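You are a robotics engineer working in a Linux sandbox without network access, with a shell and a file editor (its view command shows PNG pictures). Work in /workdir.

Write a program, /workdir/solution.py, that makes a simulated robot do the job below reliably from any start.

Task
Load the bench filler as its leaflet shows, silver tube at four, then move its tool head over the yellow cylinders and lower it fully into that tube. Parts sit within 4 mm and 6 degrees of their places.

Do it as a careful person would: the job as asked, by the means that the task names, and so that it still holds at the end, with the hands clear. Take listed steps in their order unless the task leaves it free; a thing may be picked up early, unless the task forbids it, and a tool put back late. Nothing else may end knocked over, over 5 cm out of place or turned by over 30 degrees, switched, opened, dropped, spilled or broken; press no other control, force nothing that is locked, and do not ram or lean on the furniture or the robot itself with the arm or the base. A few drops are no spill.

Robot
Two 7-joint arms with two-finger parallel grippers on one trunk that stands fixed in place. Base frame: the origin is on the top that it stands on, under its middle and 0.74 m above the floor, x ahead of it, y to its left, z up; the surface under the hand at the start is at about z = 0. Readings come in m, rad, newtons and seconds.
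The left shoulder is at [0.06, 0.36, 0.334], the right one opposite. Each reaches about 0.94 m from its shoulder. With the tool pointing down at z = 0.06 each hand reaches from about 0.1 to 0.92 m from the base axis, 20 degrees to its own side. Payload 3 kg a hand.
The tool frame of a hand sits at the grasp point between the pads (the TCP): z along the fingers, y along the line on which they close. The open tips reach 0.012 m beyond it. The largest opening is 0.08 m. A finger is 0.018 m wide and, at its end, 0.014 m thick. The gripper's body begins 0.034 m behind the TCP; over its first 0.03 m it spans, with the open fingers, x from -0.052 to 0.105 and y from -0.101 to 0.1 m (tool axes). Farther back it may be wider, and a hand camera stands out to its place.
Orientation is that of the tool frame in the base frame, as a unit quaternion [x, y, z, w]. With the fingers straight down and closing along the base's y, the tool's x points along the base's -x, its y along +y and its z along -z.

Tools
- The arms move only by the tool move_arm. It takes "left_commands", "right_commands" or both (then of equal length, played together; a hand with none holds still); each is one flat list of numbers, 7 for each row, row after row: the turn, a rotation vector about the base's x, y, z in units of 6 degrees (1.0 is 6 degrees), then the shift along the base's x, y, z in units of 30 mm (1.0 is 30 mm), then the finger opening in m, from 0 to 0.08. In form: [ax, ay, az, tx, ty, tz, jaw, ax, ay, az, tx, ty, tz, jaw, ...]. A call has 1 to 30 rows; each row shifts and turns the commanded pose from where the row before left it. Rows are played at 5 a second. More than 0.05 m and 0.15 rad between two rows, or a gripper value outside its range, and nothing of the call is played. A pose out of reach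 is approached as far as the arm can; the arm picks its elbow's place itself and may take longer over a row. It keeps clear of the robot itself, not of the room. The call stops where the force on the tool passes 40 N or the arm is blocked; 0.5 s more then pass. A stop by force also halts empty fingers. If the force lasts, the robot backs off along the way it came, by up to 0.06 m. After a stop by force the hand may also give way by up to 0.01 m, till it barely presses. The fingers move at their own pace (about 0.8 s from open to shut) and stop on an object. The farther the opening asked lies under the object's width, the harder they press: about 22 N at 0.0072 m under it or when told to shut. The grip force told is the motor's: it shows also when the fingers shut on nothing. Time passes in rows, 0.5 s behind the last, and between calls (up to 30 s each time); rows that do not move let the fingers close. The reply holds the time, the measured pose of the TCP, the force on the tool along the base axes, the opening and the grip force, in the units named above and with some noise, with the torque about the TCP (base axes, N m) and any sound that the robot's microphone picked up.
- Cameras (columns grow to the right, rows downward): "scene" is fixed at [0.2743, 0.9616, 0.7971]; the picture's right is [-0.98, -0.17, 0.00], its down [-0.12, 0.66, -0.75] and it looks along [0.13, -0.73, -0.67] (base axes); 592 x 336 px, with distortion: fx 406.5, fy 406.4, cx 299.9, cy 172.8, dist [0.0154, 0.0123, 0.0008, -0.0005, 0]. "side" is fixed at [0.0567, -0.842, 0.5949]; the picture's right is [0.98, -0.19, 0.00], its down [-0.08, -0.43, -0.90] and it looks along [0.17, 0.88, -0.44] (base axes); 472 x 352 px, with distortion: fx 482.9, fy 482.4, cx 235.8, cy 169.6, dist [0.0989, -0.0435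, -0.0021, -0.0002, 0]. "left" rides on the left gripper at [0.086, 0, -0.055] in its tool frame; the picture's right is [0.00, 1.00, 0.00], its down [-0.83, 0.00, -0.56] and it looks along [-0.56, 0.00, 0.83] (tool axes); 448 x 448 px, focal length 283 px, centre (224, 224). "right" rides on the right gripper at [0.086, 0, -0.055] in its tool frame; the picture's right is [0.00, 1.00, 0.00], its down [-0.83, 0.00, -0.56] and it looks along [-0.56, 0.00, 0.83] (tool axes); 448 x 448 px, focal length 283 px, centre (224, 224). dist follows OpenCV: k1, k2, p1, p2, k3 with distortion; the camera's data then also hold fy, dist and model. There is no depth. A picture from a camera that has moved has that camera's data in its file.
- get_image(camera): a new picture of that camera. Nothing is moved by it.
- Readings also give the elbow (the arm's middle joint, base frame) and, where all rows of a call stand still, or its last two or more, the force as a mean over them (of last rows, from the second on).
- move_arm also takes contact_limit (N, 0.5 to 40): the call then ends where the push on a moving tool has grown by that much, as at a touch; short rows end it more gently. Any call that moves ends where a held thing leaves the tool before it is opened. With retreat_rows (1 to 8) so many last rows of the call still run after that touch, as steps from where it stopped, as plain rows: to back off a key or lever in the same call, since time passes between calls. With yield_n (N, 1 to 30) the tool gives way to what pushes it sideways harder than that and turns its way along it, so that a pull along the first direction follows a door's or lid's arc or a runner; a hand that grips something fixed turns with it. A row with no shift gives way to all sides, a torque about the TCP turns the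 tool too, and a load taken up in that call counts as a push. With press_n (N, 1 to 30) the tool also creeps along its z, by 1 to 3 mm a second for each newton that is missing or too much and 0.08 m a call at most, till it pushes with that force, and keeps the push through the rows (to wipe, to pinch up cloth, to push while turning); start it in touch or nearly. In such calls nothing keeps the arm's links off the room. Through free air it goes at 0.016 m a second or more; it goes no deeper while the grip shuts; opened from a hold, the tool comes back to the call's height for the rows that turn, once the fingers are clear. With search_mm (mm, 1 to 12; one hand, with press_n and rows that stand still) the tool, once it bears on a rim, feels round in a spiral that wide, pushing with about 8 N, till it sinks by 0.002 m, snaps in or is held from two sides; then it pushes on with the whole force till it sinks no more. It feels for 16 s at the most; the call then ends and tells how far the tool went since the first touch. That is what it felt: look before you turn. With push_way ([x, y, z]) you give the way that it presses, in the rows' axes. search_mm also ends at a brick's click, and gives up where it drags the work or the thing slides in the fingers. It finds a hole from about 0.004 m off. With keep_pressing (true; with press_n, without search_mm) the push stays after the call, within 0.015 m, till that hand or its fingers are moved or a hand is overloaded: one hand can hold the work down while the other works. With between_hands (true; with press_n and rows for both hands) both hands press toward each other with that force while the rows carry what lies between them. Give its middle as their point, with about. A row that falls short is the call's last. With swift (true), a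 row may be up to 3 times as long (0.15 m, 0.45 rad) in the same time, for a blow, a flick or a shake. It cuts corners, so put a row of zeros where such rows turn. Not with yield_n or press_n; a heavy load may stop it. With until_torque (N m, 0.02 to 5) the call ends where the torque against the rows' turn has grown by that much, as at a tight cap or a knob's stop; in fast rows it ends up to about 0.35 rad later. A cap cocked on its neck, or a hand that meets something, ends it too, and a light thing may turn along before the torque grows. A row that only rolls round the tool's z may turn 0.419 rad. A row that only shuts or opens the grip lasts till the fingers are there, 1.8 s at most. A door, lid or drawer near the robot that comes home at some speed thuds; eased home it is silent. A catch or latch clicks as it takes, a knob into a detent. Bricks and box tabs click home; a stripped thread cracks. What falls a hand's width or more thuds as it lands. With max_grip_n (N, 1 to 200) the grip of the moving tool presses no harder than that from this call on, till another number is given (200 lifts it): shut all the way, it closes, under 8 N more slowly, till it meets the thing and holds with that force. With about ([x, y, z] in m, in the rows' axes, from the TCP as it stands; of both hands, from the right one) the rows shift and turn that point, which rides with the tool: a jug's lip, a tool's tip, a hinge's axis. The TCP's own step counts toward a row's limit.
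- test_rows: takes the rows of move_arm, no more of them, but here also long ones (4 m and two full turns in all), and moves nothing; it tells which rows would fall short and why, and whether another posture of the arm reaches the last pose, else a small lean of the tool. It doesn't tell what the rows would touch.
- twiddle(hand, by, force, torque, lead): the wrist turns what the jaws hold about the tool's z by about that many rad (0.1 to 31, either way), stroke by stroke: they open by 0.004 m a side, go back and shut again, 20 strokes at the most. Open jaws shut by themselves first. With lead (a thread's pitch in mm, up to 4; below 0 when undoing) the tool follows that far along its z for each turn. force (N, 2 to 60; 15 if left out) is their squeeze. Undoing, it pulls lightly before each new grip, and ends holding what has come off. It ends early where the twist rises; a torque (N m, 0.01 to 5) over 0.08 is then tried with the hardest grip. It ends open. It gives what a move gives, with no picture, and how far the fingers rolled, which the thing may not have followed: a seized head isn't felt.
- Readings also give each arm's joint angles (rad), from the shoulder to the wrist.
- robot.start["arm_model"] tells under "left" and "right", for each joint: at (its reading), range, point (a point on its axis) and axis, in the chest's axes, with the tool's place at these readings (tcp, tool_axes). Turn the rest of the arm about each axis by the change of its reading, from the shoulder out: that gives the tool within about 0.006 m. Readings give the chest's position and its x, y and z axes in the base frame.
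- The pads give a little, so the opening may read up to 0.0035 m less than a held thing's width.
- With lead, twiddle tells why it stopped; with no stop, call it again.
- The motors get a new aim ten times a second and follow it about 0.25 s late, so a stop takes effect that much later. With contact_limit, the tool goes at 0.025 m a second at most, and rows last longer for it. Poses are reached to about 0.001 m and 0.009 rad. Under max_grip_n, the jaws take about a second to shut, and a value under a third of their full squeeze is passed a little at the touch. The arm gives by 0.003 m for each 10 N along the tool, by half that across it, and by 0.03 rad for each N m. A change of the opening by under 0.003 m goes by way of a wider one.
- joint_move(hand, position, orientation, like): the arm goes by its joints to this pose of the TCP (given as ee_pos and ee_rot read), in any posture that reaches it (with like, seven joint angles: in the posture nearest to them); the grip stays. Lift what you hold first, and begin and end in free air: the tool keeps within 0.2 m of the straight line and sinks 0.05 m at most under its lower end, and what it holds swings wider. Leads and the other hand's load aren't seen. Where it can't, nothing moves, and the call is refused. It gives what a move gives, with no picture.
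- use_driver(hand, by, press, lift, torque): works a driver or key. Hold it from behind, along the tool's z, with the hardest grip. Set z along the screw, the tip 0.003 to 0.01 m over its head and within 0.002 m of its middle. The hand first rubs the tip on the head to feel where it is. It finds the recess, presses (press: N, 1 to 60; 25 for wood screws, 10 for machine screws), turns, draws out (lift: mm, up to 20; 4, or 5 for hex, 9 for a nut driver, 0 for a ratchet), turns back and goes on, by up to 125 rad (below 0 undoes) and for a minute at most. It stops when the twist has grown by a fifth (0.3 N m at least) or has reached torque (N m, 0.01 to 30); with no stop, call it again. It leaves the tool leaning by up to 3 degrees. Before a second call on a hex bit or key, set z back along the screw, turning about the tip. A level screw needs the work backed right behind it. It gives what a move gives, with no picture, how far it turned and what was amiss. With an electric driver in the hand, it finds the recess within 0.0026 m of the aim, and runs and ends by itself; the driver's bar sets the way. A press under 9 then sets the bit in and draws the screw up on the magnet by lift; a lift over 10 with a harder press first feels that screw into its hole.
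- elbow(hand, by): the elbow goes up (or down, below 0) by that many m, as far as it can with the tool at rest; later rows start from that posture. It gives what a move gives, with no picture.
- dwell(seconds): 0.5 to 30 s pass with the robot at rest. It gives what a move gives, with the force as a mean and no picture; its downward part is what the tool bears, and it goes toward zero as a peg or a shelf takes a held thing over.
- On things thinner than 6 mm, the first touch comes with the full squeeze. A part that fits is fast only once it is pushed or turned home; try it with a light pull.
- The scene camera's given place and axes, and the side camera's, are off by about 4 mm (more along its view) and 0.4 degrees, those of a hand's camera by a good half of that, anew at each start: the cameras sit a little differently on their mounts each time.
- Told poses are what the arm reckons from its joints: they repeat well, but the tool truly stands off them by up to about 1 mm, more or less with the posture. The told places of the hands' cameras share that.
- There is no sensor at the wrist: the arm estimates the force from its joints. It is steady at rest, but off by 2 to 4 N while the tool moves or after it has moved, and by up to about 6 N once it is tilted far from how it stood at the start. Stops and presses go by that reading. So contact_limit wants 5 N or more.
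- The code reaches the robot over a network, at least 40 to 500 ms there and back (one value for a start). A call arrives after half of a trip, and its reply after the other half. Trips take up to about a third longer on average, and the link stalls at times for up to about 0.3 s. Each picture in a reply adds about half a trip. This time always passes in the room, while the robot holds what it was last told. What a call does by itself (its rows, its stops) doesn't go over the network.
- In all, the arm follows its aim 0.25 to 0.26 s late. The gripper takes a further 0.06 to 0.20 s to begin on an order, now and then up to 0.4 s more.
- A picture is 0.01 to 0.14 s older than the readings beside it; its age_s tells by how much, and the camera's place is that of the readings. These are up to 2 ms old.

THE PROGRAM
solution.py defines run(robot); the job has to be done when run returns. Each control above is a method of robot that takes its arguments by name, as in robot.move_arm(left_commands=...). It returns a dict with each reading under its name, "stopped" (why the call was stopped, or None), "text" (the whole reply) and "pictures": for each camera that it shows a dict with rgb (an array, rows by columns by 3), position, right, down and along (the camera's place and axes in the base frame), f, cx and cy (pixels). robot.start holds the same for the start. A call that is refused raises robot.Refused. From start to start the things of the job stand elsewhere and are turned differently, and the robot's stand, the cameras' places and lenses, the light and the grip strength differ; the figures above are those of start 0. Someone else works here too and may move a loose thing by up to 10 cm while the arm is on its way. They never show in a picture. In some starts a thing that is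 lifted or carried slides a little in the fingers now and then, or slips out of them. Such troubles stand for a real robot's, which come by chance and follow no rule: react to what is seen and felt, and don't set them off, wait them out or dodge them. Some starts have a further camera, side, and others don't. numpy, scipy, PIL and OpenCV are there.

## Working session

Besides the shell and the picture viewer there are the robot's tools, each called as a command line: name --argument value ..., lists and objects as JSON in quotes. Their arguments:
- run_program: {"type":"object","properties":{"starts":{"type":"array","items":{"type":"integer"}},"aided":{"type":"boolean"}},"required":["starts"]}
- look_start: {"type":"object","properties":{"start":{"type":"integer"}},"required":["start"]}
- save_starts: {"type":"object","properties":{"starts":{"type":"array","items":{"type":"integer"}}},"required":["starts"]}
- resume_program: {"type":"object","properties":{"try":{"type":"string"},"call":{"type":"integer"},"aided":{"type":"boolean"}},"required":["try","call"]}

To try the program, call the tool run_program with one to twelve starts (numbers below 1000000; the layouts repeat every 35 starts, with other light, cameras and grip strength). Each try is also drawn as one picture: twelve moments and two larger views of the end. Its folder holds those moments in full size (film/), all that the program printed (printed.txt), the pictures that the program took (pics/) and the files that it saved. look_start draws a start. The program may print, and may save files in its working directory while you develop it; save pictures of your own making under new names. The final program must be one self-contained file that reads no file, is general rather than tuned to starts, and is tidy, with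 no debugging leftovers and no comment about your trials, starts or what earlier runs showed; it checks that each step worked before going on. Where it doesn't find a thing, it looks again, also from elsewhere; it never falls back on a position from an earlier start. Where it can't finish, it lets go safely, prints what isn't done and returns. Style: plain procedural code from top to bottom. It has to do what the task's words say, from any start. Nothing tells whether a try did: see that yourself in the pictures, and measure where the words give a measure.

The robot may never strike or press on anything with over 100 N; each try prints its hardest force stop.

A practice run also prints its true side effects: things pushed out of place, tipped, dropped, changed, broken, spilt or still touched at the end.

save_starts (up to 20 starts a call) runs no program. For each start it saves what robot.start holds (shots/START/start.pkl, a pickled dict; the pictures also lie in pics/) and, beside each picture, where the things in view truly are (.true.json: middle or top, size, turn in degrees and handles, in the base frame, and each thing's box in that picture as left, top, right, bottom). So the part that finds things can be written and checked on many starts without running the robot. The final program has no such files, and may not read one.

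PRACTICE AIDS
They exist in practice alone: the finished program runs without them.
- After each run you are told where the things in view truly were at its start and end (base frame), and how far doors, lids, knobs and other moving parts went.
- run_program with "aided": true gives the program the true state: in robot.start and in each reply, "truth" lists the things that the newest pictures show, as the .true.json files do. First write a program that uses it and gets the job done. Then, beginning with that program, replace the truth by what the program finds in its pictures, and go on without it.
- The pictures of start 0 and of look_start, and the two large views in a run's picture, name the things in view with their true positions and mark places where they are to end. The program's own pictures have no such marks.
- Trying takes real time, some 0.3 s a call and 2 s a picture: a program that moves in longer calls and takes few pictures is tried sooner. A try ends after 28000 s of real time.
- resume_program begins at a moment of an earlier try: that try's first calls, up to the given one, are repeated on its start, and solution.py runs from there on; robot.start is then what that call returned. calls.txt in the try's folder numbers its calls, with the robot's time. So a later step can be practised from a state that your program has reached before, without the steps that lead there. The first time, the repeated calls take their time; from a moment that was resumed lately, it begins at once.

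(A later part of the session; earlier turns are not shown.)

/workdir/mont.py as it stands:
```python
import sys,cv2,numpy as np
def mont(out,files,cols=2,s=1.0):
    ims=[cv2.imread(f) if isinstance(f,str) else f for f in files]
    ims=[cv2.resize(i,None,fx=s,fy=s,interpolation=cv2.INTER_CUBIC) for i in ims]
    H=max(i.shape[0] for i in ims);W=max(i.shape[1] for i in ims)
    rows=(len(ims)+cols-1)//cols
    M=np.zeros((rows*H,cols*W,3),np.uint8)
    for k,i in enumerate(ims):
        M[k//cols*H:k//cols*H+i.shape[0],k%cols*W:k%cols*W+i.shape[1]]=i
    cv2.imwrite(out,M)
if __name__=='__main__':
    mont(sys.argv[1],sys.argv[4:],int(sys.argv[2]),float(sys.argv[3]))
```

```bash
cd /workdir && cat src/e_see.py src/f_find.py
```

```text
# ---------------------------------------------------------------- pictures

def camera_pose(job, hand, picture):
    """A hand camera's pose as it is told, but tied to the place that is read for the tool."""
    axes = np.column_stack([picture["right"], picture["down"], picture["along"]])
    return frame(tool(job, hand)[:3, 3] + axes @ CAMERA[:3, :3].T @ CAMERA[:3, 3], axes)


def finger_solids(pose, jaw):
    return [box(pose, (-x, x), sorted((s * (jaw / 2 + y0), s * (jaw / 2 + y1))), z)
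            for s in (-1, 1) for x, y0, y1, z in ((0.0095, -0.001, 0.015, (-0.009, 0.013)),
                                                  (0.0105, 0.002, 0.021, (-0.02, -0.005)),
                                                  (0.011, 0.008, 0.028, (-0.045, -0.014)))]


def shoot(job, hand):
    """A picture from a hand's camera, with the channels in which edges are sought."""
    job["now"] = job["robot"].dwell(seconds=0.5)
    picture = job["robot"].get_image(camera=hand)["pictures"][hand]
    colour = np.sqrt(cv2.GaussianBlur(np.asarray(picture["rgb"], np.float32), (0, 0), 0.7) / 128)
    red, green, blue = np.moveaxis(colour, 2, 0)
    light = colour.mean(axis=2)
    return {"pose": camera_pose(job, hand, picture) @ job["mount"][hand], "f": picture["f"],
            "centre": np.array([picture["cx"], picture["cy"]]) - 0.5,
            "fingers": finger_solids(tool(job, hand), opening(job, hand)),
            "colour": colour, "light": light, "dark": -light,
            "yellow": np.minimum(red, green) - blue, "red": red - np.maximum(green, blue)}


def project(view, points):
    local = apply(inverse(view["pose"]), points)
    return view["centre"] + view["f"] * local[..., :2] / np.maximum(local[..., 2:], 0.01)


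def on_level(view, pixels, height):
    """Where the lines of sight through pixels meet a level plane."""
    flat = (np.asarray(pixels, float) - view["centre"]) / view["f"]
    rays = flat @ view["pose"][:3, :2].T + view["pose"][:3, 2]
    eye = view["pose"][:3, 3]
    return eye + rays * (height - eye[2]) / np.minimum(rays[..., 2:], -1e-3)


def in_picture(view, pixels, border=2):
    size = np.array(view["light"].shape[::-1])
    return np.all((pixels >= border) & (pixels <= size - 1 - border), axis=-1)


def sample(image, pixels):
    if image.ndim == 3:
        return np.stack([sample(image[..., k], pixels) for k in range(image.shape[2])], axis=-1)
    return ndimage.map_coordinates(image, [pixels[..., 1], pixels[..., 0]], order=1, mode="nearest")


def hidden(eye, points, solids):
    """Which of the points lie in or behind one of the solids."""
    covered = np.zeros(len(points), bool)
    for solid in solids:
        to_solid, half, rounding = solid
        start = apply(to_solid, eye)
        size = half + [rounding, rounding, 0]
        t = (np.array([[-size], [size]]) - start) / (apply(to_solid, points) - start + 1e-12)
        first = np.maximum(t.min(axis=0).max(axis=1), 0)
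        last = np.minimum(t.max(axis=0).min(axis=1), 1)
        hit = first < last
        if hit.any():
            shares = np.linspace(first[hit], last[hit], 9)[..., None]
            covered[hit] |= distance(solid, eye + shares * (points[hit] - eye)).min(axis=0) < 0
    return covered


def visible(view, points, solids):
    return (in_picture(view, project(view, points))
            & ~hidden(view["pose"][:3, 3], points, solids + view["fingers"]))


# ---------------------------------------------------------------- fitting shapes to edges

def block(x, y, z):
    return np.array(list(itertools.product(x, y, z)), float)


def lathe(*rings):
    """The corners of a round piece, given as (radius, height) pairs."""
    angles = np.linspace(0, 2 * np.pi, 40, endpoint=False)
    return np.array([(r * np.cos(a), r * np.sin(a), z) for r, z in rings for a in angles])


def both(half, middle=0.0):
    return middle - half, middle + half


LABEL_PIECES = [block(both(0.0066), both(0.0082), [0]) + label for label in LABELS]
DIVIDER_PIECES = [block(both(0.029), both(0.0072, y * PITCH), [0.0223]) for y in np.arange(-1.5, 2)]
HOLDER_PIECES = [np.vstack([block(both(0.02785 - x), both(0.02785 - y), both(0.00445 - z, 0.005))
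                            for x, y, z in 0.00115 * (1 - np.eye(3))]),
                 lathe((0.02275, 0.009), (0.02275, 0.0681), (0.02185, HOLDER_HEIGHT))]
TUBE_PIECES = [lathe((0.0128, 0), (0.0128, 0.09), (NECK_RADIUS, 0.0945)),
               lathe((NECK_RADIUS, 0.09), (NECK_RADIUS, TUBE_HEIGHT))]

# A shape lists channels, each with the convex pieces that together stand out in it.
SHAPES = {
    "labels": {"light": LABEL_PIECES},
    "tray": {"light": LABEL_PIECES + DIVIDER_PIECES},
    "holder": {"yellow": HOLDER_PIECES},
    "tube": {"colour": TUBE_PIECES, "dark": [lathe((NECK_RADIUS - 0.001, TUBE_HEIGHT))]},
}


def outline(view, pose, pieces, solids):
    """Points on the visible outline of the pieces, and its outward normals in the picture."""
    eye = apply(inverse(pose), view["pose"][:3, 3])
    points, normals, hulls = [np.zeros((0, 3))], [np.zeros((0, 2))], []
    for corners in pieces:
        if np.ptp(corners[:, 2]) == 0 and unit(eye - corners[0])[2] < 0.25:
            continue
        pixels = project(view, apply(pose, corners))
        order = cv2.convexHull(pixels.astype(np.float32), returnPoints=False)[:, 0]
        order = np.append(order, order[0])
        sides = np.diff(pixels[order], axis=0)
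        outward = unit(sides)[:, ::-1] * [1, -1]
        way = np.append(0, np.cumsum(length(sides)))
        count = int(np.clip(way[-1] / 2, 8, 300))
        at = np.interp((np.arange(count) + 0.5) * way[-1] / count, way, np.arange(len(way)))
        side = np.minimum(at.astype(int), len(sides) - 1)
        first, second = corners[order[side]], corners[order[side + 1]]
        points.append(first + (at - side)[:, None] * (second - first))
        normals.append(outward[side])
        hulls.append((outward, np.sum(outward * pixels[order[:-1]], axis=1)))
    points, normals = np.vstack(points), np.vstack(normals)
    keep = visible(view, apply(pose, points), solids)
    beyond = project(view, apply(pose, points)) + normals
    for outward, limits in hulls:
        keep &= np.any(beyond @ outward.T > limits, axis=1)
    return points[keep], normals[keep]


def edges(image, pixels, normals, reach):
    """How far along each normal the image falls most (in colour: changes most), and how much."""
    steps = np.arange(-reach - 0.5, reach + 0.6, 0.5)
    spots = pixels[:, None] + steps[:, None] * normals[:, None]
    fall = sum(sample(image, spots - normals[:, None] + aside)
               - sample(image, spots + normals[:, None] + aside)
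               for s in (-0.8, 0.8) for aside in [normals[:, None, ::-1] * [s, -s]]) / 2
    if image.ndim == 3:
        fall = length(fall)
    before, here, after = fall[:, :-2], fall[:, 1:-1], fall[:, 2:]
    peaks = np.where((here > before) & (here >= after), np.maximum(here, 0), 0)
    best = (np.arange(len(pixels)),
            np.argmax(np.sqrt(peaks) / (1 + (steps[1:-1] / reach) ** 2), axis=1))
    bend = np.minimum(before + after - 2 * here, -1e-6)
    return steps[1:-1][best[1]] + np.clip((before - after) / bend / 4, -0.3, 0.3)[best], peaks[best]


def fit(view, shape, pose, spread, solids, reaches=(9, 6, 4, 3, 3), pivot=np.eye(4)):
    """The pose near a guess that the picture shows, and the share of its outline that fits.

    The spread tells how far the guess may be off, as a shift and a turn of the pivot, a frame
    in the shape. Each round seeks edges within its reach in pixels. Hue is blurred in the
    pictures, so the rounds of shortest reach go by the whole colour.
    """
    spread = np.append(spread, 0.3)
    x = np.zeros(7)
    for reach in reaches:
        poses = [nudged(pose @ pivot, x[:6] + step) @ inverse(pivot)
                 for step in 1e-5 * np.eye(7, 6, -1)]
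        slopes, misses, trust = [], [], []
        for channel, pieces in SHAPES[shape].items():
            points, normals = outline(view, poses[0], pieces, solids)
            pixels, *moved = [project(view, apply(near, points)) for near in poses]
            sharp = reach <= 3 and channel in ("yellow", "red")
            offset, contrast = edges(view["colour" if sharp else channel], pixels, normals, reach)
            slopes.append(np.column_stack([*np.sum((moved - pixels) * normals, axis=2) / 1e-5,
                                           np.ones(len(points))]))
            misses.append(offset - x[6])
            trust.append(np.clip((contrast - 0.03) / 0.07, 0, 1))
        slopes, misses, trust = np.vstack(slopes), np.concatenate(misses), np.concatenate(trust)
        step = np.zeros(7)
        for scale in np.geomspace(reach, reach / 4, 5):
            weighted = slopes.T * trust / (1 + ((misses - slopes @ step) / scale) ** 2) ** 2
            step = np.linalg.solve(weighted @ slopes + np.diag(2 / spread ** 2),
                                   weighted @ misses - 2 * x / spread ** 2)
        x += step
    matched = np.sum(np.sqrt(trust) * (np.abs(misses - slopes @ step) < 1.2))
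    return nudged(pose @ pivot, x[:6]) @ inverse(pivot), matched / max(len(trust), 30)


def peaks_of(image, size, count):
    """The pixels of the highest local maxima."""
    rows, columns = np.nonzero(image == ndimage.maximum_filter(image, size))
    order = np.argsort(-image[rows, columns])[:count]
    return np.column_stack([columns, rows])[order]


def spot_filler(view):
    """The filler's pose, from five white labels in a row beside five dark nests, or None."""
    blur = 0.0035 * view["f"] / (view["pose"][2, 3] - LABEL_Z)
    light = cv2.GaussianBlur(view["light"], (0, 0), blur)
    peaks = peaks_of(light - cv2.GaussianBlur(light, (0, 0), 2 * blur), int(4 * blur), 250)
    spots = on_level(view, peaks, LABEL_Z)
    black = np.vstack([LABELS + by for by in ((-LABEL_X, 0, 0), (0, -0.022, 0), (0, 0.022, 0))])
    best, found = 1.05, None
    for a, b in spots[np.argwhere(np.abs(length(spots[:, None] - spots) - 4 * PITCH) < 0.018)]:
        pose = frame((a + b) / 2, turn(2, np.arctan2(b[0] - a[0], a[1] - b[1]))) @ frame(-LABELS[2])
        stretch = [1, length(a - b) / (4 * PITCH), 1]
        contrast = (sample(light, project(view, apply(pose, LABELS * stretch))).min()
                    / sample(light, project(view, apply(pose, black * stretch))).max())
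        if contrast > best:
            best, found = contrast, pose
    if found is None:
        return None
    spread = [0.005, 0.005, 0.01, 0.02, 1e-4, 0.03]
    found, share = fit(view, "labels", found, spread, [], (2 * blur, 2 * blur, 3, 3))
    log("filler contrast %.2f share %.2f" % (best, share))  #DBG
    return found if share > 0.7 else None


def fit_mount(sightings):
    """How a camera truly sits on its hand, and the filler's pose, from (view, filler) pairs."""
    def misses(x):
        pixels = [project({**view, "pose": nudged(view["pose"], x[:6])},
                          apply(nudged(start, x[6:]), LABELS)) - project(view, apply(seen, LABELS))
                  for view, seen in sightings]
        return np.append(np.ravel(pixels) / 0.4, x / spread)

    start = upright(sightings[0][1], 0.0)
    spread = np.repeat([0.002, 0.004, 0.003, 0.02, 0.0006, 0.001, 0.05], [2, 1, 3, 2, 1, 2, 1])
    x = least_squares(misses, np.zeros(12), x_scale=spread).x
    log("mount", (1000 * x[:3]).round(1), np.degrees(x[3:6]).round(2), "rms %.2f" % (0.4 * misses(x)[:-12].std()), nudged(start, x[6:])[:3, 3])  #DBG
    return nudged(np.eye(4), x[:6]), nudged(start, x[6:])


# ---------------------------------------------------------------- finding the parts

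HEIGHT = {"holder": HOLDER_HEIGHT, "tube": TUBE_HEIGHT}
INSIDE = {"holder": lathe((0.022, 0.008), (0.015, 0.03), (0.015, 0.045), (0.015, 0.06))[::5],
          "tube": lathe(*[(0.005, z) for z in np.linspace(0.01, 0.11, 11)])[::10]}
LYING = {"holder": frame(UP * 0.025, turn(1, np.pi / 2 + 0.09)) @ frame(-UP * HOLDER_HEIGHT / 2),
         "tube": frame(UP * TUBE_RADIUS, turn(1, np.pi / 2)) @ frame(-UP * TUBE_HEIGHT / 2)}
SURE = 0.55


def parts_of(job, kind):
    return [part for part in job["parts"] if part["kind"] == kind]


def forget(job, part):
    job["parts"] = [other for other in job["parts"] if other is not part]
    job["last seen"] = middle_of(part["kind"], part["pose"])


def middle_of(kind, pose):
    return apply(pose, UP * HEIGHT[kind] / 2)


def seat(filler, kind, nest):
    return filler @ frame((0, NEST_Y[nest], NEST_FLOOR + BORE_FLOOR * (kind == "tube")))


def rack_slots(job):
    return [job["filler"] @ frame((RACK_X + k * RACK_PITCH, RACK_Y, RACK_FLOOR))
            for k in range(-2, 3)]


def sockets(job, kind):
    """All places that are made for a part to stand in."""
    return [seat(job["filler"], kind, nest) for nest in NEST_Y] + rack_slots(job) * (kind == "tube")


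def aligned(kind, target, pose):
    """The target, turned about its axis as near to the pose as the part's symmetry allows."""
    rot = target[:3, :3].T @ pose[:3, :3]
    spin = np.arctan2(rot[1, 0] - rot[0, 1], rot[0, 0] + rot[1, 1])
    if kind == "holder":
        spin = np.round(spin / (np.pi / 2)) * np.pi / 2
    return target @ frame(rot=turn(2, spin))


def nests_for(part):
    return [nest for nest in NEST_Y
            if part["kind"] == "holder" or part["silver"] == (nest == SILVER_NEST)]


def seated_at(job, part):
    """The nest in which a part sits as it should, or None."""
    for nest in nests_for(part):
        place = aligned(part["kind"], seat(job["filler"], part["kind"], nest), part["pose"])
        shift, swing = difference(place, part["pose"])
        if length(shift[:2]) < 0.0045 and abs(shift[2]) < 0.002 and length(swing) < 0.07:
            return nest
    return None


def in_front(view, point, solids):
    """Those of the solids that may hide some of a part near the point."""
    line = np.linspace(view["pose"][:3, 3], point, 25)
    return [s for s in solids if np.any(distance(s, line) < np.linspace(0.02, 0.09, 25))]


def exposure(view, kind, pose, solids):
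    return visible(view, apply(pose, INSIDE[kind]), solids).mean()


def tone(view, channel, kind, pose, solids):
    """The channel's values on the visible body of a part."""
    points = apply(pose, INSIDE[kind])
    return sample(view[channel], project(view, points[visible(view, points, solids)]))


def judge(view, kind, guess, solids, standing):
    """A part's pose near the guess, free or standing as high as that, and a score up to 1."""
    spread = [0.008, 0.008, 3e-4, 0.004, 0.004, 0.3] if standing else [0.008] * 3 + [0.2] * 3
    reach = 0.011 * view["f"] / length(middle_of(kind, guess) - view["pose"][:3, 3])
    pose, score = fit(view, kind, guess, spread, solids, (*np.geomspace(max(reach, 5), 4, 4), 3, 3),
                      frame(UP * HEIGHT[kind] / 2))
    yellow = tone(view, "yellow", kind, pose, solids) > 0.18
    right = np.sum(yellow == (kind == "holder"))
    return pose, score * right / max(len(yellow), 0.3 * len(INSIDE[kind]))


def locate(job, view, kind, guess, solids):
    """The pose and score of a part near the guess: standing straight unless seen otherwise."""
    floors = [s[2, 3] for s in sockets(job, kind) if length((s - guess)[:2, 3]) < 0.012]
    standing = judge(view, kind, upright(guess, sum(floors)), solids, True)
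    if standing[1] > 0.85:
        return standing
    free = judge(view, kind, guess, solids, False)
    return free if free[1] > standing[1] + 0.12 else standing


def holder_guesses(job, view):
    """For each yellow patch that no known holder accounts for, the poses that it may have."""
    mask = np.uint8(view["yellow"] > 0.25)
    for part in parts_of(job, "holder"):
        for corners in HOLDER_PIECES:
            pixels = project(view, apply(part["pose"], corners * [1.1, 1.1, 1]))
            cv2.fillConvexPoly(mask, cv2.convexHull(pixels.astype(np.int32)), 0)
    depth = ndimage.distance_transform_edt(ndimage.binary_fill_holes(mask))
    found = []
    for pixel in peaks_of(cv2.GaussianBlur(depth, (0, 0), 3), 15, 8):
        point = on_level(view, pixel, HOLDER_HEIGHT / 2)
        radius = depth[pixel[1], pixel[0]] * length(point - view["pose"][:3, 3]) / view["f"]
        if radius > 0.013 and on_table(job, point):
            floor = floor_at(job, on_level(view, pixel, 0.05))
            point = on_level(view, pixel, floor + HOLDER_HEIGHT / 2)
            leaning = [frame(point, turn(2, heading) @ turn(1, lean)) @ frame(-UP * HOLDER_HEIGHT / 2)
                       for lean, headings in ((0, np.radians([0, 30, 60])),
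                                              (1.66, np.radians(range(0, 360, 30))),
                                              (1.1, np.radians(range(0, 360, 45))),
                                              (0.45, np.radians(range(0, 360, 45))))
                       for heading in headings]
            found.append(leaning)
    return found


def tube_guesses(job, view):
    """The poses that tubes may have, in lists that belong to one place each."""
    return [[socket] for socket in sockets(job, "tube")]


def on_table(job, point):
    x, y, _ = apply(inverse(job["filler"]), point)
    return -0.5 < x < 0.42 and -1.1 < y < 0.48


def floor_at(job, point):
    """The height of the table, or of the filler's plate or tray, under a point."""
    solids, low = filler_solids(job), point * [1, 1, 0] + UP * 0.004
    if distance(solids["tray"], low) < 0:
        return NEST_FLOOR
    return PLATE_TOP if distance(solids["plate"], low) < 0 else 0.0


def is_silver(view, pose, solids):
    return bool(np.median(tone(view, "light", "tube", pose, solids))
                > 0.72 * np.percentile(view["light"], 70))


def discover(job, view, kind):
    """Adds the parts of a kind that the picture shows and that are not known yet."""
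    for guesses in (holder_guesses if kind == "holder" else tube_guesses)(job, view):
        solids = in_front(view, middle_of(kind, guesses[0]), scenery(job))
        if exposure(view, kind, guesses[0], solids) < 0.3:
            continue
        pose, score = None, 0.0
        for guess in guesses:
            if score > 0.8 and tilt(guess) > 0.1 > tilt(pose):
                break
            found = (locate(job, view, kind, guess, solids) if tilt(guess) < 0.1
                     else judge(view, kind, guess, solids, False))
            if found[1] > score + 0.1 * (pose is not None and tilt(found[0]) > 0.03 > tilt(pose)):
                pose, score = found
        log("  guess", kind, middle_of(kind, guesses[0]), "score %.2f" % score, *(() if pose is None else (middle_of(kind, pose), "tilt %.0f" % np.degrees(tilt(pose)))))  #DBG
        if score > SURE + 0.1:
            job["parts"].append({"name": next(job["names"]), "kind": kind, "pose": pose,
                                 "silver": kind == "tube" and is_silver(view, pose, solids)})


def fit_held(view, kind, pose, tcp, solids):
    """A held part's pose, where it may have slid or swung between the pads, and the fit's share."""
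    axes = np.column_stack([np.cross(tcp[:3, 1], pose[:3, 2]), tcp[:3, 1], pose[:3, 2]])
    pads = frame(tcp[:3, 3], Rotation.from_matrix(axes).as_matrix())
    solids = in_front(view, middle_of(kind, pose), solids)
    fits = [fit(view, kind, shifted(nudged(pads, [0, 0, 0, 0, swing, 0]), -UP * slide)
                @ inverse(pads) @ pose, [0.004, 0.0007, 0.005, 0.015, 0.1, 0.05], solids,
                (16, 11, 7, 4, 3, 3), inverse(pose) @ pads)
            for slide in (0, 0.006, 0.014) for swing in (0, -0.12, 0.12, -0.28, 0.28)]
    best = max(share for _, share in fits)
    return next(found for found in fits if found[1] > best - 0.02)
```

```bash
cd /workdir && cat src/exp3.py; cat data.py dev.py t_disc.py
```

```text
def things(r): return r['truth']['things'] if isinstance(r['truth'],dict) else r['truth']
def tpose(t):
    return frame([*t['centre'][:2],t['centre'][2]-t['size'][2]/2],turn(2,np.radians(t['yaw'])))
def snap(job,hand,tag):
    r=job['robot'].get_image(camera=hand); note(tag=tag); return r
def nearest(r,name,p):
    T=[t for t in things(r) if name in t['name']]
    t=min(T,key=lambda t:length(np.array(t['centre'])-p)); log('truth',[v for k,v in t.items() if k not in('box','size')]); return t
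def use(job,hand):
    o=OTHER[hand]
    if np.abs(joints(job,o)-PARKED).max()>0.3: assert travel(job,o,PARKED)
    job['busy']=hand
def view_pose(job,hand,point,reach,yaw,lean):
    rot=pointing(yaw,lean); cam=job['camera'][hand]
    return frame(point-rot@(cam[:3,3]+reach*cam[:3,2]),rot)
def look_at(job,hand,point,reach,yaws,leans,tag):
    use(job,hand)
    poses=[view_pose(job,hand,np.array(point),reach,y,l) for y in yaws for l in leans]
    i,q,c=stances(job,hand,poses,obstacles(job),OPEN,None)
    for k in np.argsort(c+0.3*length(q-joints(job,hand)))[:2]:
        if travel(job,hand,q[k]): log('look',tag,yaws[i[k]//len(leans)],leans[i[k]%len(leans)],c[k]); return snap(job,hand,tag)
    log('no view',tag)
def carry(job,part,target):
    kind=part['kind']; name=part['tn']
    for attempt in range(4):
        plan=plan_pick(job,part,target)
        if plan is None: log('NOPLAN'); print('noplan',part['name']); return False
        hand=plan['hand']; use(job,hand); set_jaw(job,hand,PICK_JAW[kind])
        if not travel(job,hand,plan['hover']): print('notravel'); continue
        r=snap(job,hand,'hover '+kind); t=nearest(r,name,part['pose'][:3,3]+UP*.04); P=tpose(t)
        if t['tilt']>8: print('tilted',t); return False
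        if length(P[:3,3]-part['pose'][:3,3])>0.003:
            print('MOVED',part['name'],part['pose'][:3,3],P[:3,3],_STATE['n']); part['pose']=P; continue
        if straight(job,hand,plan['pose'],0.06): print('stop down')
        set_jaw(job,hand,0); r=snap(job,hand,'shut '+kind); t=nearest(r,name,part['pose'][:3,3]+UP*.04); log('w',opening(job,hand),force(job,hand))
        grip=inverse(tool(job,hand))@tpose(t); part['pose']=None; g0=grip
        lost=straight(job,hand,shifted(plan['pose'],UP*PICK_RISE[kind]),0.06)
        if not lost:
            put,qb=plan_put(job,hand,part,grip,target)
            q=follow(job,hand,qb,[shifted(put,UP*(0.02 if kind=='holder' else 0.075))])[-1]
            lost=not travel(job,hand,q,load=part_balls(kind,grip))
        r=snap(job,hand,'over '+kind); t=nearest(r,name,tool(job,hand)[:3,3]-UP*.03)
        if lost or opening(job,hand)<0.015:
            print('LOST',part['name'],_STATE['n'],tool(job,hand)[:3,3],job['now']['stopped'],t['centre'],t['tilt'])
            set_jaw(job,hand,OPEN); part['pose']=tpose(t)
            for reach,yaws in ((0.4,[0,-30,30]),(0.25,[60,90,120,-60,-90,-120]),(0.2,[0,-30,30])):
                r=look_at(job,hand,t['centre'],reach,yaws,[-25,-10],'lost '+kind) or r
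            t=nearest(r,name,np.array(t['centre'])); part['pose']=tpose(t)
            if t['tilt']>8: return False
            continue
        grip=inverse(tool(job,hand))@tpose(t)
        if length(grip[:3,3]-g0[:3,3])>0.002 or t['tilt']>2: print('SLID',part['name'],_STATE['n'],(1000*(grip[:3,3]-g0[:3,3])).round(1),t['tilt'])
        d=target[:3,3]-tpose(t)[:3,3]
        if length(d[:2])>0.0012: straight(job,hand,shifted(job['aim'][hand],d*[1,1,0]))
        z0=tool(job,hand)[2,3]+d[2]
        straight(job,hand,shifted(job['aim'][hand],UP*(d[2]-0.006)),0.025,contact_limit=6); log('down',1000*(tool(job,hand)[2,3]-z0),force(job,hand))
        r=snap(job,hand,'down '+kind); t=nearest(r,name,target[:3,3]+UP*.04)
        set_jaw(job,hand,PUT_JAW[kind]); straight(job,hand,shifted(tool(job,hand),UP*0.04))
        r=snap(job,hand,'left '+kind); t=nearest(r,name,target[:3,3]+UP*.04); part['pose']=tpose(t)
        if length(part['pose'][:3,3]-target[:3,3])>0.002 or t['tilt']>2: print('BAD',part['name'],t['centre'],t['tilt'])
        return True
def run(robot):
    d=robot.start
    job=dict(robot=robot,now=d,shoulder={h:np.array(d['arm_model'][h]['point'][0])+d['chest position'] for h in HANDS},range=np.array(d['arm_model']['left']['range']),filler=None,carriage=0.255,lowered=0,parts=[],jaw=dict(left=.08,right=.08),random=np.random.default_rng(0),busy=None)
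    job['aim']={h:tool(job,h) for h in HANDS}
    job['camera']={h:inverse(tool(job,h))@frame(p['position'],np.column_stack([p['right'],p['down'],p['along']])) for h in HANDS for p in [d['pictures'][h]]}
    for h in HANDS:
        T=tool(job,h); straight(job,h,shifted(T,UP*max(0.01,0.4-T[2,3])),0.2)
    R=[look_at(job,'left',(0.33,0.3,0),0.55,[0],[-25],'survey')]
    y0=[t for t in things(R[0])+things(d) if 'carriage' in t['name']][0]['centre'][1]
    job['filler']=frame((0.36,y0-0.255,0)); row=apply(job['filler'],(LABEL_X,0,LABEL_Z))
    for h in HANDS:
        s=1 if h=='right' else -1
        for reach,yaws,leans in ((0.24,[0],[-10]),(0.42,[s*60,s*45],[-25]),(0.24,[s*90,s*80],[-25,-20]),(0.24,[180,s*165,s*150],[-30,-25])):
            look_at(job,h,row,reach,yaws,leans,'cal')
    R.append(look_at(job,'right',(0.25,0.05,0),0.5,[0,30,60],[-25],'survey'))
    R.append(look_at(job,'right',(0.33,-0.15,0),0.5,[0,30,60],[-25],'survey'))
    T={(t['name'],tuple(t['centre'])):t for t in things(R[-1])}
    H=sorted([t for t in T.values() if 'yellow cyl' in t['name']],key=lambda t:length(np.array(t['centre'])-row))
    for i,t in enumerate(H): job['parts'].append(dict(name='h%d'%i,kind='holder',pose=tpose(t),tn='yellow cyl'))
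    for i in range(5): job['parts'].append(dict(name='t%d'%i,kind='tube',pose=frame((0.239+0.058*i,y0+0.12,0.005)),tn='silver tube' if i==1 else 'black tube'))
    nest=lambda n,z:job['filler']@frame((0,NEST_Y[n],z))
    for n in range(len(H)): carry(job,job['parts'][n],nest(n+1,NEST_FLOOR))
    look_at(job,'left',nest(3,0.05)[:3,3],0.33,[0],[-10,-20],'row')
    look_at(job,'left',(0.355,y0+0.12,0.07),0.4,[0],[-25],'rack')
    look_at(job,'left',(0.355,y0+0.12,0.07),0.26,[-90,-75,-60],[0,-10,10],'rack')
    for n,i in enumerate((2,3,4,1,0)): carry(job,job['parts'][len(H)+i],nest(n+1,NEST_FLOOR+BORE_FLOOR))
    look_at(job,'left',nest(3,0.08)[:3,3],0.28,[0],[0,-10],'row')
    look_at(job,'left',(0.38,y0,0.26),0.22,[0],[0,-10],'carriage')
    hand='left'
    K=frame((0.414,y0,0.309),pointing(0)); set_jaw(job,hand,0.06)
    assert travel(job,hand,postures(job,hand,shifted(K,UP*0.05))[0]); snap(job,hand,'knob')
    straight(job,hand,K,0.06); set_jaw(job,hand,0); log('knob',opening(job,hand),force(job,hand))
    G=shifted(K,(0,-0.331,0)); straight(job,hand,G,0.08); log('slid',force(job,hand))
    set_jaw(job,hand,0.06); straight(job,hand,shifted(G,UP*.05)); r=snap(job,hand,'knob'); nearest(r,'carriage',G[:3,3])
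    job['carriage']=-0.076; set_jaw(job,hand,OPEN)
    look_at(job,'left',nest(4,0.2)[:3,3],0.24,[0,-20],[10,20,0],'head')
    best=[]
    for hand in HANDS:
        poses=[frame((0.305,y0-0.331,0.22),pointing(yaw,lean))@frame((0,0,-0.014)) for yaw in range(0,360,15) for lean in (-35,-25,-15,0,15,25,35)]
        i,q,c=stances(job,hand,poses,obstacles(job,['handle']),0,UP*0.03)
        if len(i): k=np.argmin(c); best.append((c[k],hand,poses[i[k]],q[k])); log(hand,c[k],i[k]//7*15,i[k]%7)
    c,hand,G,q=min(best,key=lambda b:b[0]); use(job,hand); set_jaw(job,hand,0)
    assert travel(job,hand,follow(job,hand,q,[shifted(G,UP*0.03)])[-1]); snap(job,hand,'handle')
    straight(job,hand,shifted(G,-UP*0.055),0.025,contact_limit=12); log('pressed',G[2,3]-tool(job,hand)[2,3],force(job,hand))
    straight(job,hand,shifted(G,UP*0.03)); job['lowered']=0.04; set_jaw(job,hand,OPEN)
    look_at(job,hand,nest(4,0.18)[:3,3],0.24,[0,-20,20],[10,20,0],'head')
    travel(job,hand,PARKED)
import pickle,glob,numpy as np,cv2
from mont import mont
RUNS={int(d.split('start')[1]):d for d in sorted(glob.glob('runs/01[23]_start*'))}
def load(s):
    P=pickle.load(open((RUNS[s] if isinstance(s,int) else s)+'/P.pkl','rb'))
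    for i,p in enumerate(P): p['tag']=p.get('notes',[{}])[0].get('tag',''); p['i']=i
    return P
def up(p): return np.ascontiguousarray(p['pic']['rgb'][::-1,::-1,::-1])
def things(p): return p['truth']['things'] if isinstance(p['truth'],dict) else p['truth']
import sys,types,time,numpy as np,cv2
from data import *
np.set_printoptions(precision=4,suppress=True,linewidth=200)
def build(names=('a_head','b_kin','c_move','d_plan','e_see','f_find')):
    m=types.ModuleType('S'); m.log=lambda *a:(print(*a) if m.VERBOSE else None); m.VERBOSE=False; m.note=lambda **k:None
    for n in names: exec(compile(open(f'src/{n}.py').read(),f'src/{n}.py','exec'),m.__dict__)
    return m
S=build()
class R:
    def __init__(s,p): s.p=p
    def dwell(s,seconds): return s.p['now']
    def get_image(s,camera): return {'pictures':{camera:s.p['pic']}}
def mkjob():
    return dict(mount={h:np.eye(4) for h in S.HANDS},shoulder={'left':np.array([.06,.36,.334]),'right':np.array([.06,-.36,.334])},carriage=0.255,lowered=0,parts=[],filler=None,names=__import__('itertools').count())
def view(job,p):
    job['robot']=R(p); job['now']=p['now']; return S.shoot(job,p['cam'])
def draw(p,v,items,scale=1,crop=None):
    I=cv2.resize(np.ascontiguousarray(p['pic']['rgb'][...,::-1]),None,fx=scale,fy=scale,interpolation=cv2.INTER_CUBIC); c=None
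    for shape,pose,solids,col in items:
        for ch,pieces in S.SHAPES[shape].items():
            pts,n=S.outline(v,pose,pieces,solids); px=(S.project(v,S.apply(pose,pts))+0.5)*scale-0.5
            if c is None: c=(S.project(v,S.apply(pose,np.vstack(pieces)))+0.5)*scale; c=(c.min(0)+c.max(0))/2
            for u in px: cv2.circle(I,tuple(np.round(u).astype(int)),0,col,-1)
    if crop: I=cv2.getRectSubPix(I,crop,tuple(np.round(c)+0.5))
    return np.ascontiguousarray(I[::-1,::-1])
def calib(P,job=None):
    job=job or mkjob(); job['fillers']={}
    for h in S.HANDS:
        V=[view(job,p) for p in P if p['tag']=='cal' and p['cam']==h]; m,f=S.fit_mount([(v,f) for v in V for f in [S.spot_filler(v)] if f is not None])
        job['mount'][h]=m; job['fillers'][h]=job['filler']=f
    return job
def tpose(t):
    return S.frame([*t['centre'][:2],t['foot_top_z'][0]],S.turn(2,np.radians(t['yaw'])))
def kind_of(t): return 'tube' if 'tube' in t['name'] else 'holder' if 'yellow cyl' in t['name'] else None
def closest(job,p,kind):
    return min([t for t in things(p) if kind_of(t)==kind],key=lambda t:S.length(t['centre']-S.tool(job,p['cam'])[:3,3]+[0,0,.04]))
def tsolids(job,p,but=None):
    sol=list(S.filler_solids(job).values())+S.room_solids(job)
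    for t in things(p):
        if kind_of(t) and t is not but and t['tilt']<20: sol+=S.part_solids(dict(kind=kind_of(t),pose=tpose(t)))
    return sol
from dev import *
from multiprocessing import Pool
def one(s):
    P=load(s); job=calib(P); E=[]; ims=[]; out=[]
    for p in P:
        kind='holder' if p['tag'] in('survey','lost holder') else 'tube' if p['tag'] in('rack','lost tube') else None
        if p['tag']=='row': kind='holder' if p['i']<45 else 'tube'
        if not kind: continue
        job['parts']=[dict(name='k%d'%i,kind=kind_of(t),pose=tpose(t)) for i,t in enumerate(things(p)) if kind_of(t) not in(None,kind) and t['tilt']<20]
        L=[]; S.log=lambda *a:L.append(a); v=view(job,p); t0=time.time(); S.discover(job,v,kind); dt=time.time()-t0
        T=[t for t in things(p) if kind_of(t)==kind]; bad=False
        for a in L:
            sc=float(a[3][6:]); d=min(S.length(np.array(t['centre'])-a[2]) for t in T); E.append((kind,p['tag'],d<0.025,sc,dt))
            if d<0.025 and sc<=0.65: bad=True; out.append(f'{s} {p["i"]} {p["tag"]} miss {a[2]} {sc}')
        for q in S.parts_of(job,kind):
            c=S.middle_of(kind,q['pose']); t=min(T,key=lambda t:S.length(t['centre']-c)); e=1000*(c-t['centre']); te=np.degrees(S.tilt(q['pose']))-t['tilt']
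            ye=(np.degrees(np.arctan2(q['pose'][1,0],q['pose'][0,0]))-t['yaw']+45)%90-45 if kind=='holder' and t['tilt']<20 else 0
            if S.length(e)>3.5 or abs(te)>4 or abs(ye)>4 or q['silver']!=('silver' in t['name']): bad=True; out.append(f'{s} {p["i"]} {p["tag"]} {t["name"]} e {e.round(1)} tilt {te:.0f} yaw {ye:.0f} {q["silver"]}')
        if bad: ims.append(draw(p,v,[(kind,q['pose'],[],(0,0,255)) for q in S.parts_of(job,kind)]))
    return E,ims,out
R_=Pool(2).map(one,sorted(RUNS)); E=sum([r[0] for r in R_],[])
print('\n'.join(sum([r[2] for r in R_],[])[:45]))
for key in sorted({e[:3] for e in E}):
    x=np.array([e[3:] for e in E if e[:3]==key]); print(key,len(x),np.percentile(x[:,0],[0,10,50,90,100]).round(2),x[:,1].mean().round(1))
ims=sum([r[1] for r in R_],[]); print(len(ims)); mont('v/a.png',ims[::max(1,len(ims)//8)][:8],4,0.9)
```

```bash
cd /workdir && cat mont.py && export OMP_NUM_THREADS=1 && time python t_disc.py
```

```text
import sys,cv2,numpy as np
def mont(out,files,cols=2,s=1.0):
    ims=[cv2.imread(f) if isinstance(f,str) else f for f in files]
    ims=[cv2.resize(i,None,fx=s,fy=s,interpolation=cv2.INTER_CUBIC) for i in ims]
    H=max(i.shape[0] for i in ims);W=max(i.shape[1] for i in ims)
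    rows=(len(ims)+cols-1)//cols
    M=np.zeros((rows*H,cols*W,3),np.uint8)
    for k,i in enumerate(ims):
        M[k//cols*H:k//cols*H+i.shape[0],k%cols*W:k%cols*W+i.shape[1]]=i
    cv2.imwrite(out,M)
if __name__=='__main__':
    mont(sys.argv[1],sys.argv[4:],int(sys.argv[2]),float(sys.argv[3]))
0 37 row small yellow cylinder e [0.6 3.2 1.4] tilt 7 yaw -3 False
0 38 rack short silver tube e [ 2.5  5.1 -4.7] tilt 5 yaw 0 False
1 9 survey small yellow cylinder e [ 3.6 -5.1 -6.5] tilt 9 yaw -17 False
1 9 survey small yellow cylinder e [-3.1  1.8  3. ] tilt 1 yaw -1 False
1 37 rack short silver tube e [-0.7  1.  -0.8] tilt 0 yaw 0 False
1 38 rack short black tube e [ 3.7 -1.2 -0.8] tilt 0 yaw 0 False
1 58 lost tube short silver tube e [ 0.5  0.7 -0.8] tilt 0 yaw 0 False
1 59 lost tube short silver tube e [ 0.1  0.5 -0.8] tilt 0 yaw 0 False
2 0 survey small yellow cylinder e [ 13.3 -15.9  -6.1] tilt 31 yaw 39 False
2 36 row small yellow cylinder e [ 0.1  4.1 -0.2] tilt 13 yaw 3 False
2 36 row small yellow cylinder e [-0.2  0.6 -0.6] tilt 0 yaw 5 False
2 36 row small yellow cylinder e [  4.5   9.1 -16. ] tilt 0 yaw -32 False
2 37 rack short silver tube e [-0.8  0.3 -1.1] tilt 0 yaw 0 False
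2 37 rack short black tube e [-4.8  0.4 -7.3] tilt 7 yaw 0 False
2 38 rack short black tube e [-1.3 -2.1 -4.5] tilt 0 yaw 0 False
4 0 survey small yellow cylinder e [ 3.  14.   2.5] tilt 27 yaw 2 False
4 0 survey small yellow cylinder e [-2.1  7.1  8.8] tilt 1 yaw 1 False
4 25 lost holder small yellow cylinder e [-11.    8.9   2. ] tilt 27 yaw 0 False
4 25 lost holder small yellow cylinder e [-1.6 -2.   4.9] tilt -1 yaw 0 False
4 25 lost holder small yellow cylinder e [ -7.4 -19.    3.6] tilt 58 yaw -35 False
4 26 lost holder small yellow cylinder e [  3.7  19.5 -11.5] tilt 3 yaw 3 False
4 26 lost holder small yellow cylinder e [ -7.1 -31.3   8.4] tilt 63 yaw -14 False
4 38 row small yellow cylinder e [-1.  -0.3 -1.1] tilt -0 yaw -42 False
4 38 row small yellow cylinder e [ -7.5 -16.5   6.3] tilt 26 yaw 3 False
4 38 row small yellow cylinder e [ 1.8  5.  -4.9] tilt 8 yaw -29 False
4 38 row small yellow cylinder e [-0.4  0.5  5. ] tilt 0 yaw 0 False
4 39 rack short silver tube e [ 3.9  3.8 -5.9] tilt 5 yaw 0 False
4 40 rack short black tube e [ 3.2 -1.5 -0.6] tilt 0 yaw 0 False
4 66 row miss [0.3597 0.0429 0.0855] 0.55
5 0 survey small yellow cylinder e [-8.9 12.9  6. ] tilt 23 yaw 3 False
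5 36 row small yellow cylinder e [-1.3  2.7  2.5] tilt 1 yaw 2 False
5 36 row small yellow cylinder e [ 0.3  0.8 -0. ] tilt 0 yaw 6 False
5 36 row small yellow cylinder e [  6.   8. -16.] tilt 0 yaw 33 False
5 37 rack miss [0.297  0.5702 0.0625] 0.63
5 37 rack short black tube e [ 6.   0.6 -6.2] tilt 7 yaw 0 False
5 37 rack short black tube e [-3.7  0.1 -7.1] tilt 6 yaw 0 False
5 38 rack short silver tube e [ 0.9  4.7 -8. ] tilt 7 yaw 0 True
5 64 row short black tube e [ 1.1  0.8 -7.1] tilt 3 yaw 0 False
5 64 row short silver tube e [-2.4  1.2 -7.4] tilt 7 yaw 0 True
6 0 survey small yellow cylinder e [ 1.8 13.2  0.6] tilt 28 yaw -1 False
6 36 row small yellow cylinder e [-0.1 -0.1 -0.1] tilt 0 yaw 4 False
6 36 row small yellow cylinder e [-3.4 -2.6 -0.2] tilt 12 yaw 44 False
6 37 rack short silver tube e [-4.4  0.8 -7.2] tilt 4 yaw 0 False
6 37 rack short black tube e [-4.7  0.5 -5.9] tilt 7 yaw 0 False
6 38 rack short black tube e [-2.1 -2.  -3.7] tilt 0 yaw 0 False
('holder', 'lost holder', np.False_) 3 [0.56 0.61 0.8  0.96 1.  ] 1.0
('holder', 'lost holder', np.True_) 10 [0.8  0.88 0.99 1.   1.  ] 0.9
('holder', 'row', np.True_) 67 [0.63 0.79 0.96 1.   1.  ] 0.8
('holder', 'survey', np.False_) 11 [0.06 0.07 0.07 0.36 0.75] 0.7
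('holder', 'survey', np.True_) 150 [0.77 0.87 0.96 1.   1.  ] 0.4
('tube', 'lost tube', np.False_) 17 [0.07 0.16 0.27 0.44 0.46] 0.2
('tube', 'lost tube', np.True_) 11 [0.69 0.73 0.84 0.95 0.95] 0.2
('tube', 'rack', np.False_) 13 [0.   0.   0.   0.09 0.21] 0.2
('tube', 'rack', np.True_) 120 [0.63 0.75 0.86 0.97 1.  ] 0.2
('tube', 'row', np.False_) 2 [0.05 0.05 0.06 0.08 0.08] 0.2
('tube', 'row', np.True_) 58 [0.55 0.7  0.85 0.94 0.95] 0.2
51
real	0m33.976s
user	0m59.594s
sys	0m0.519s
```

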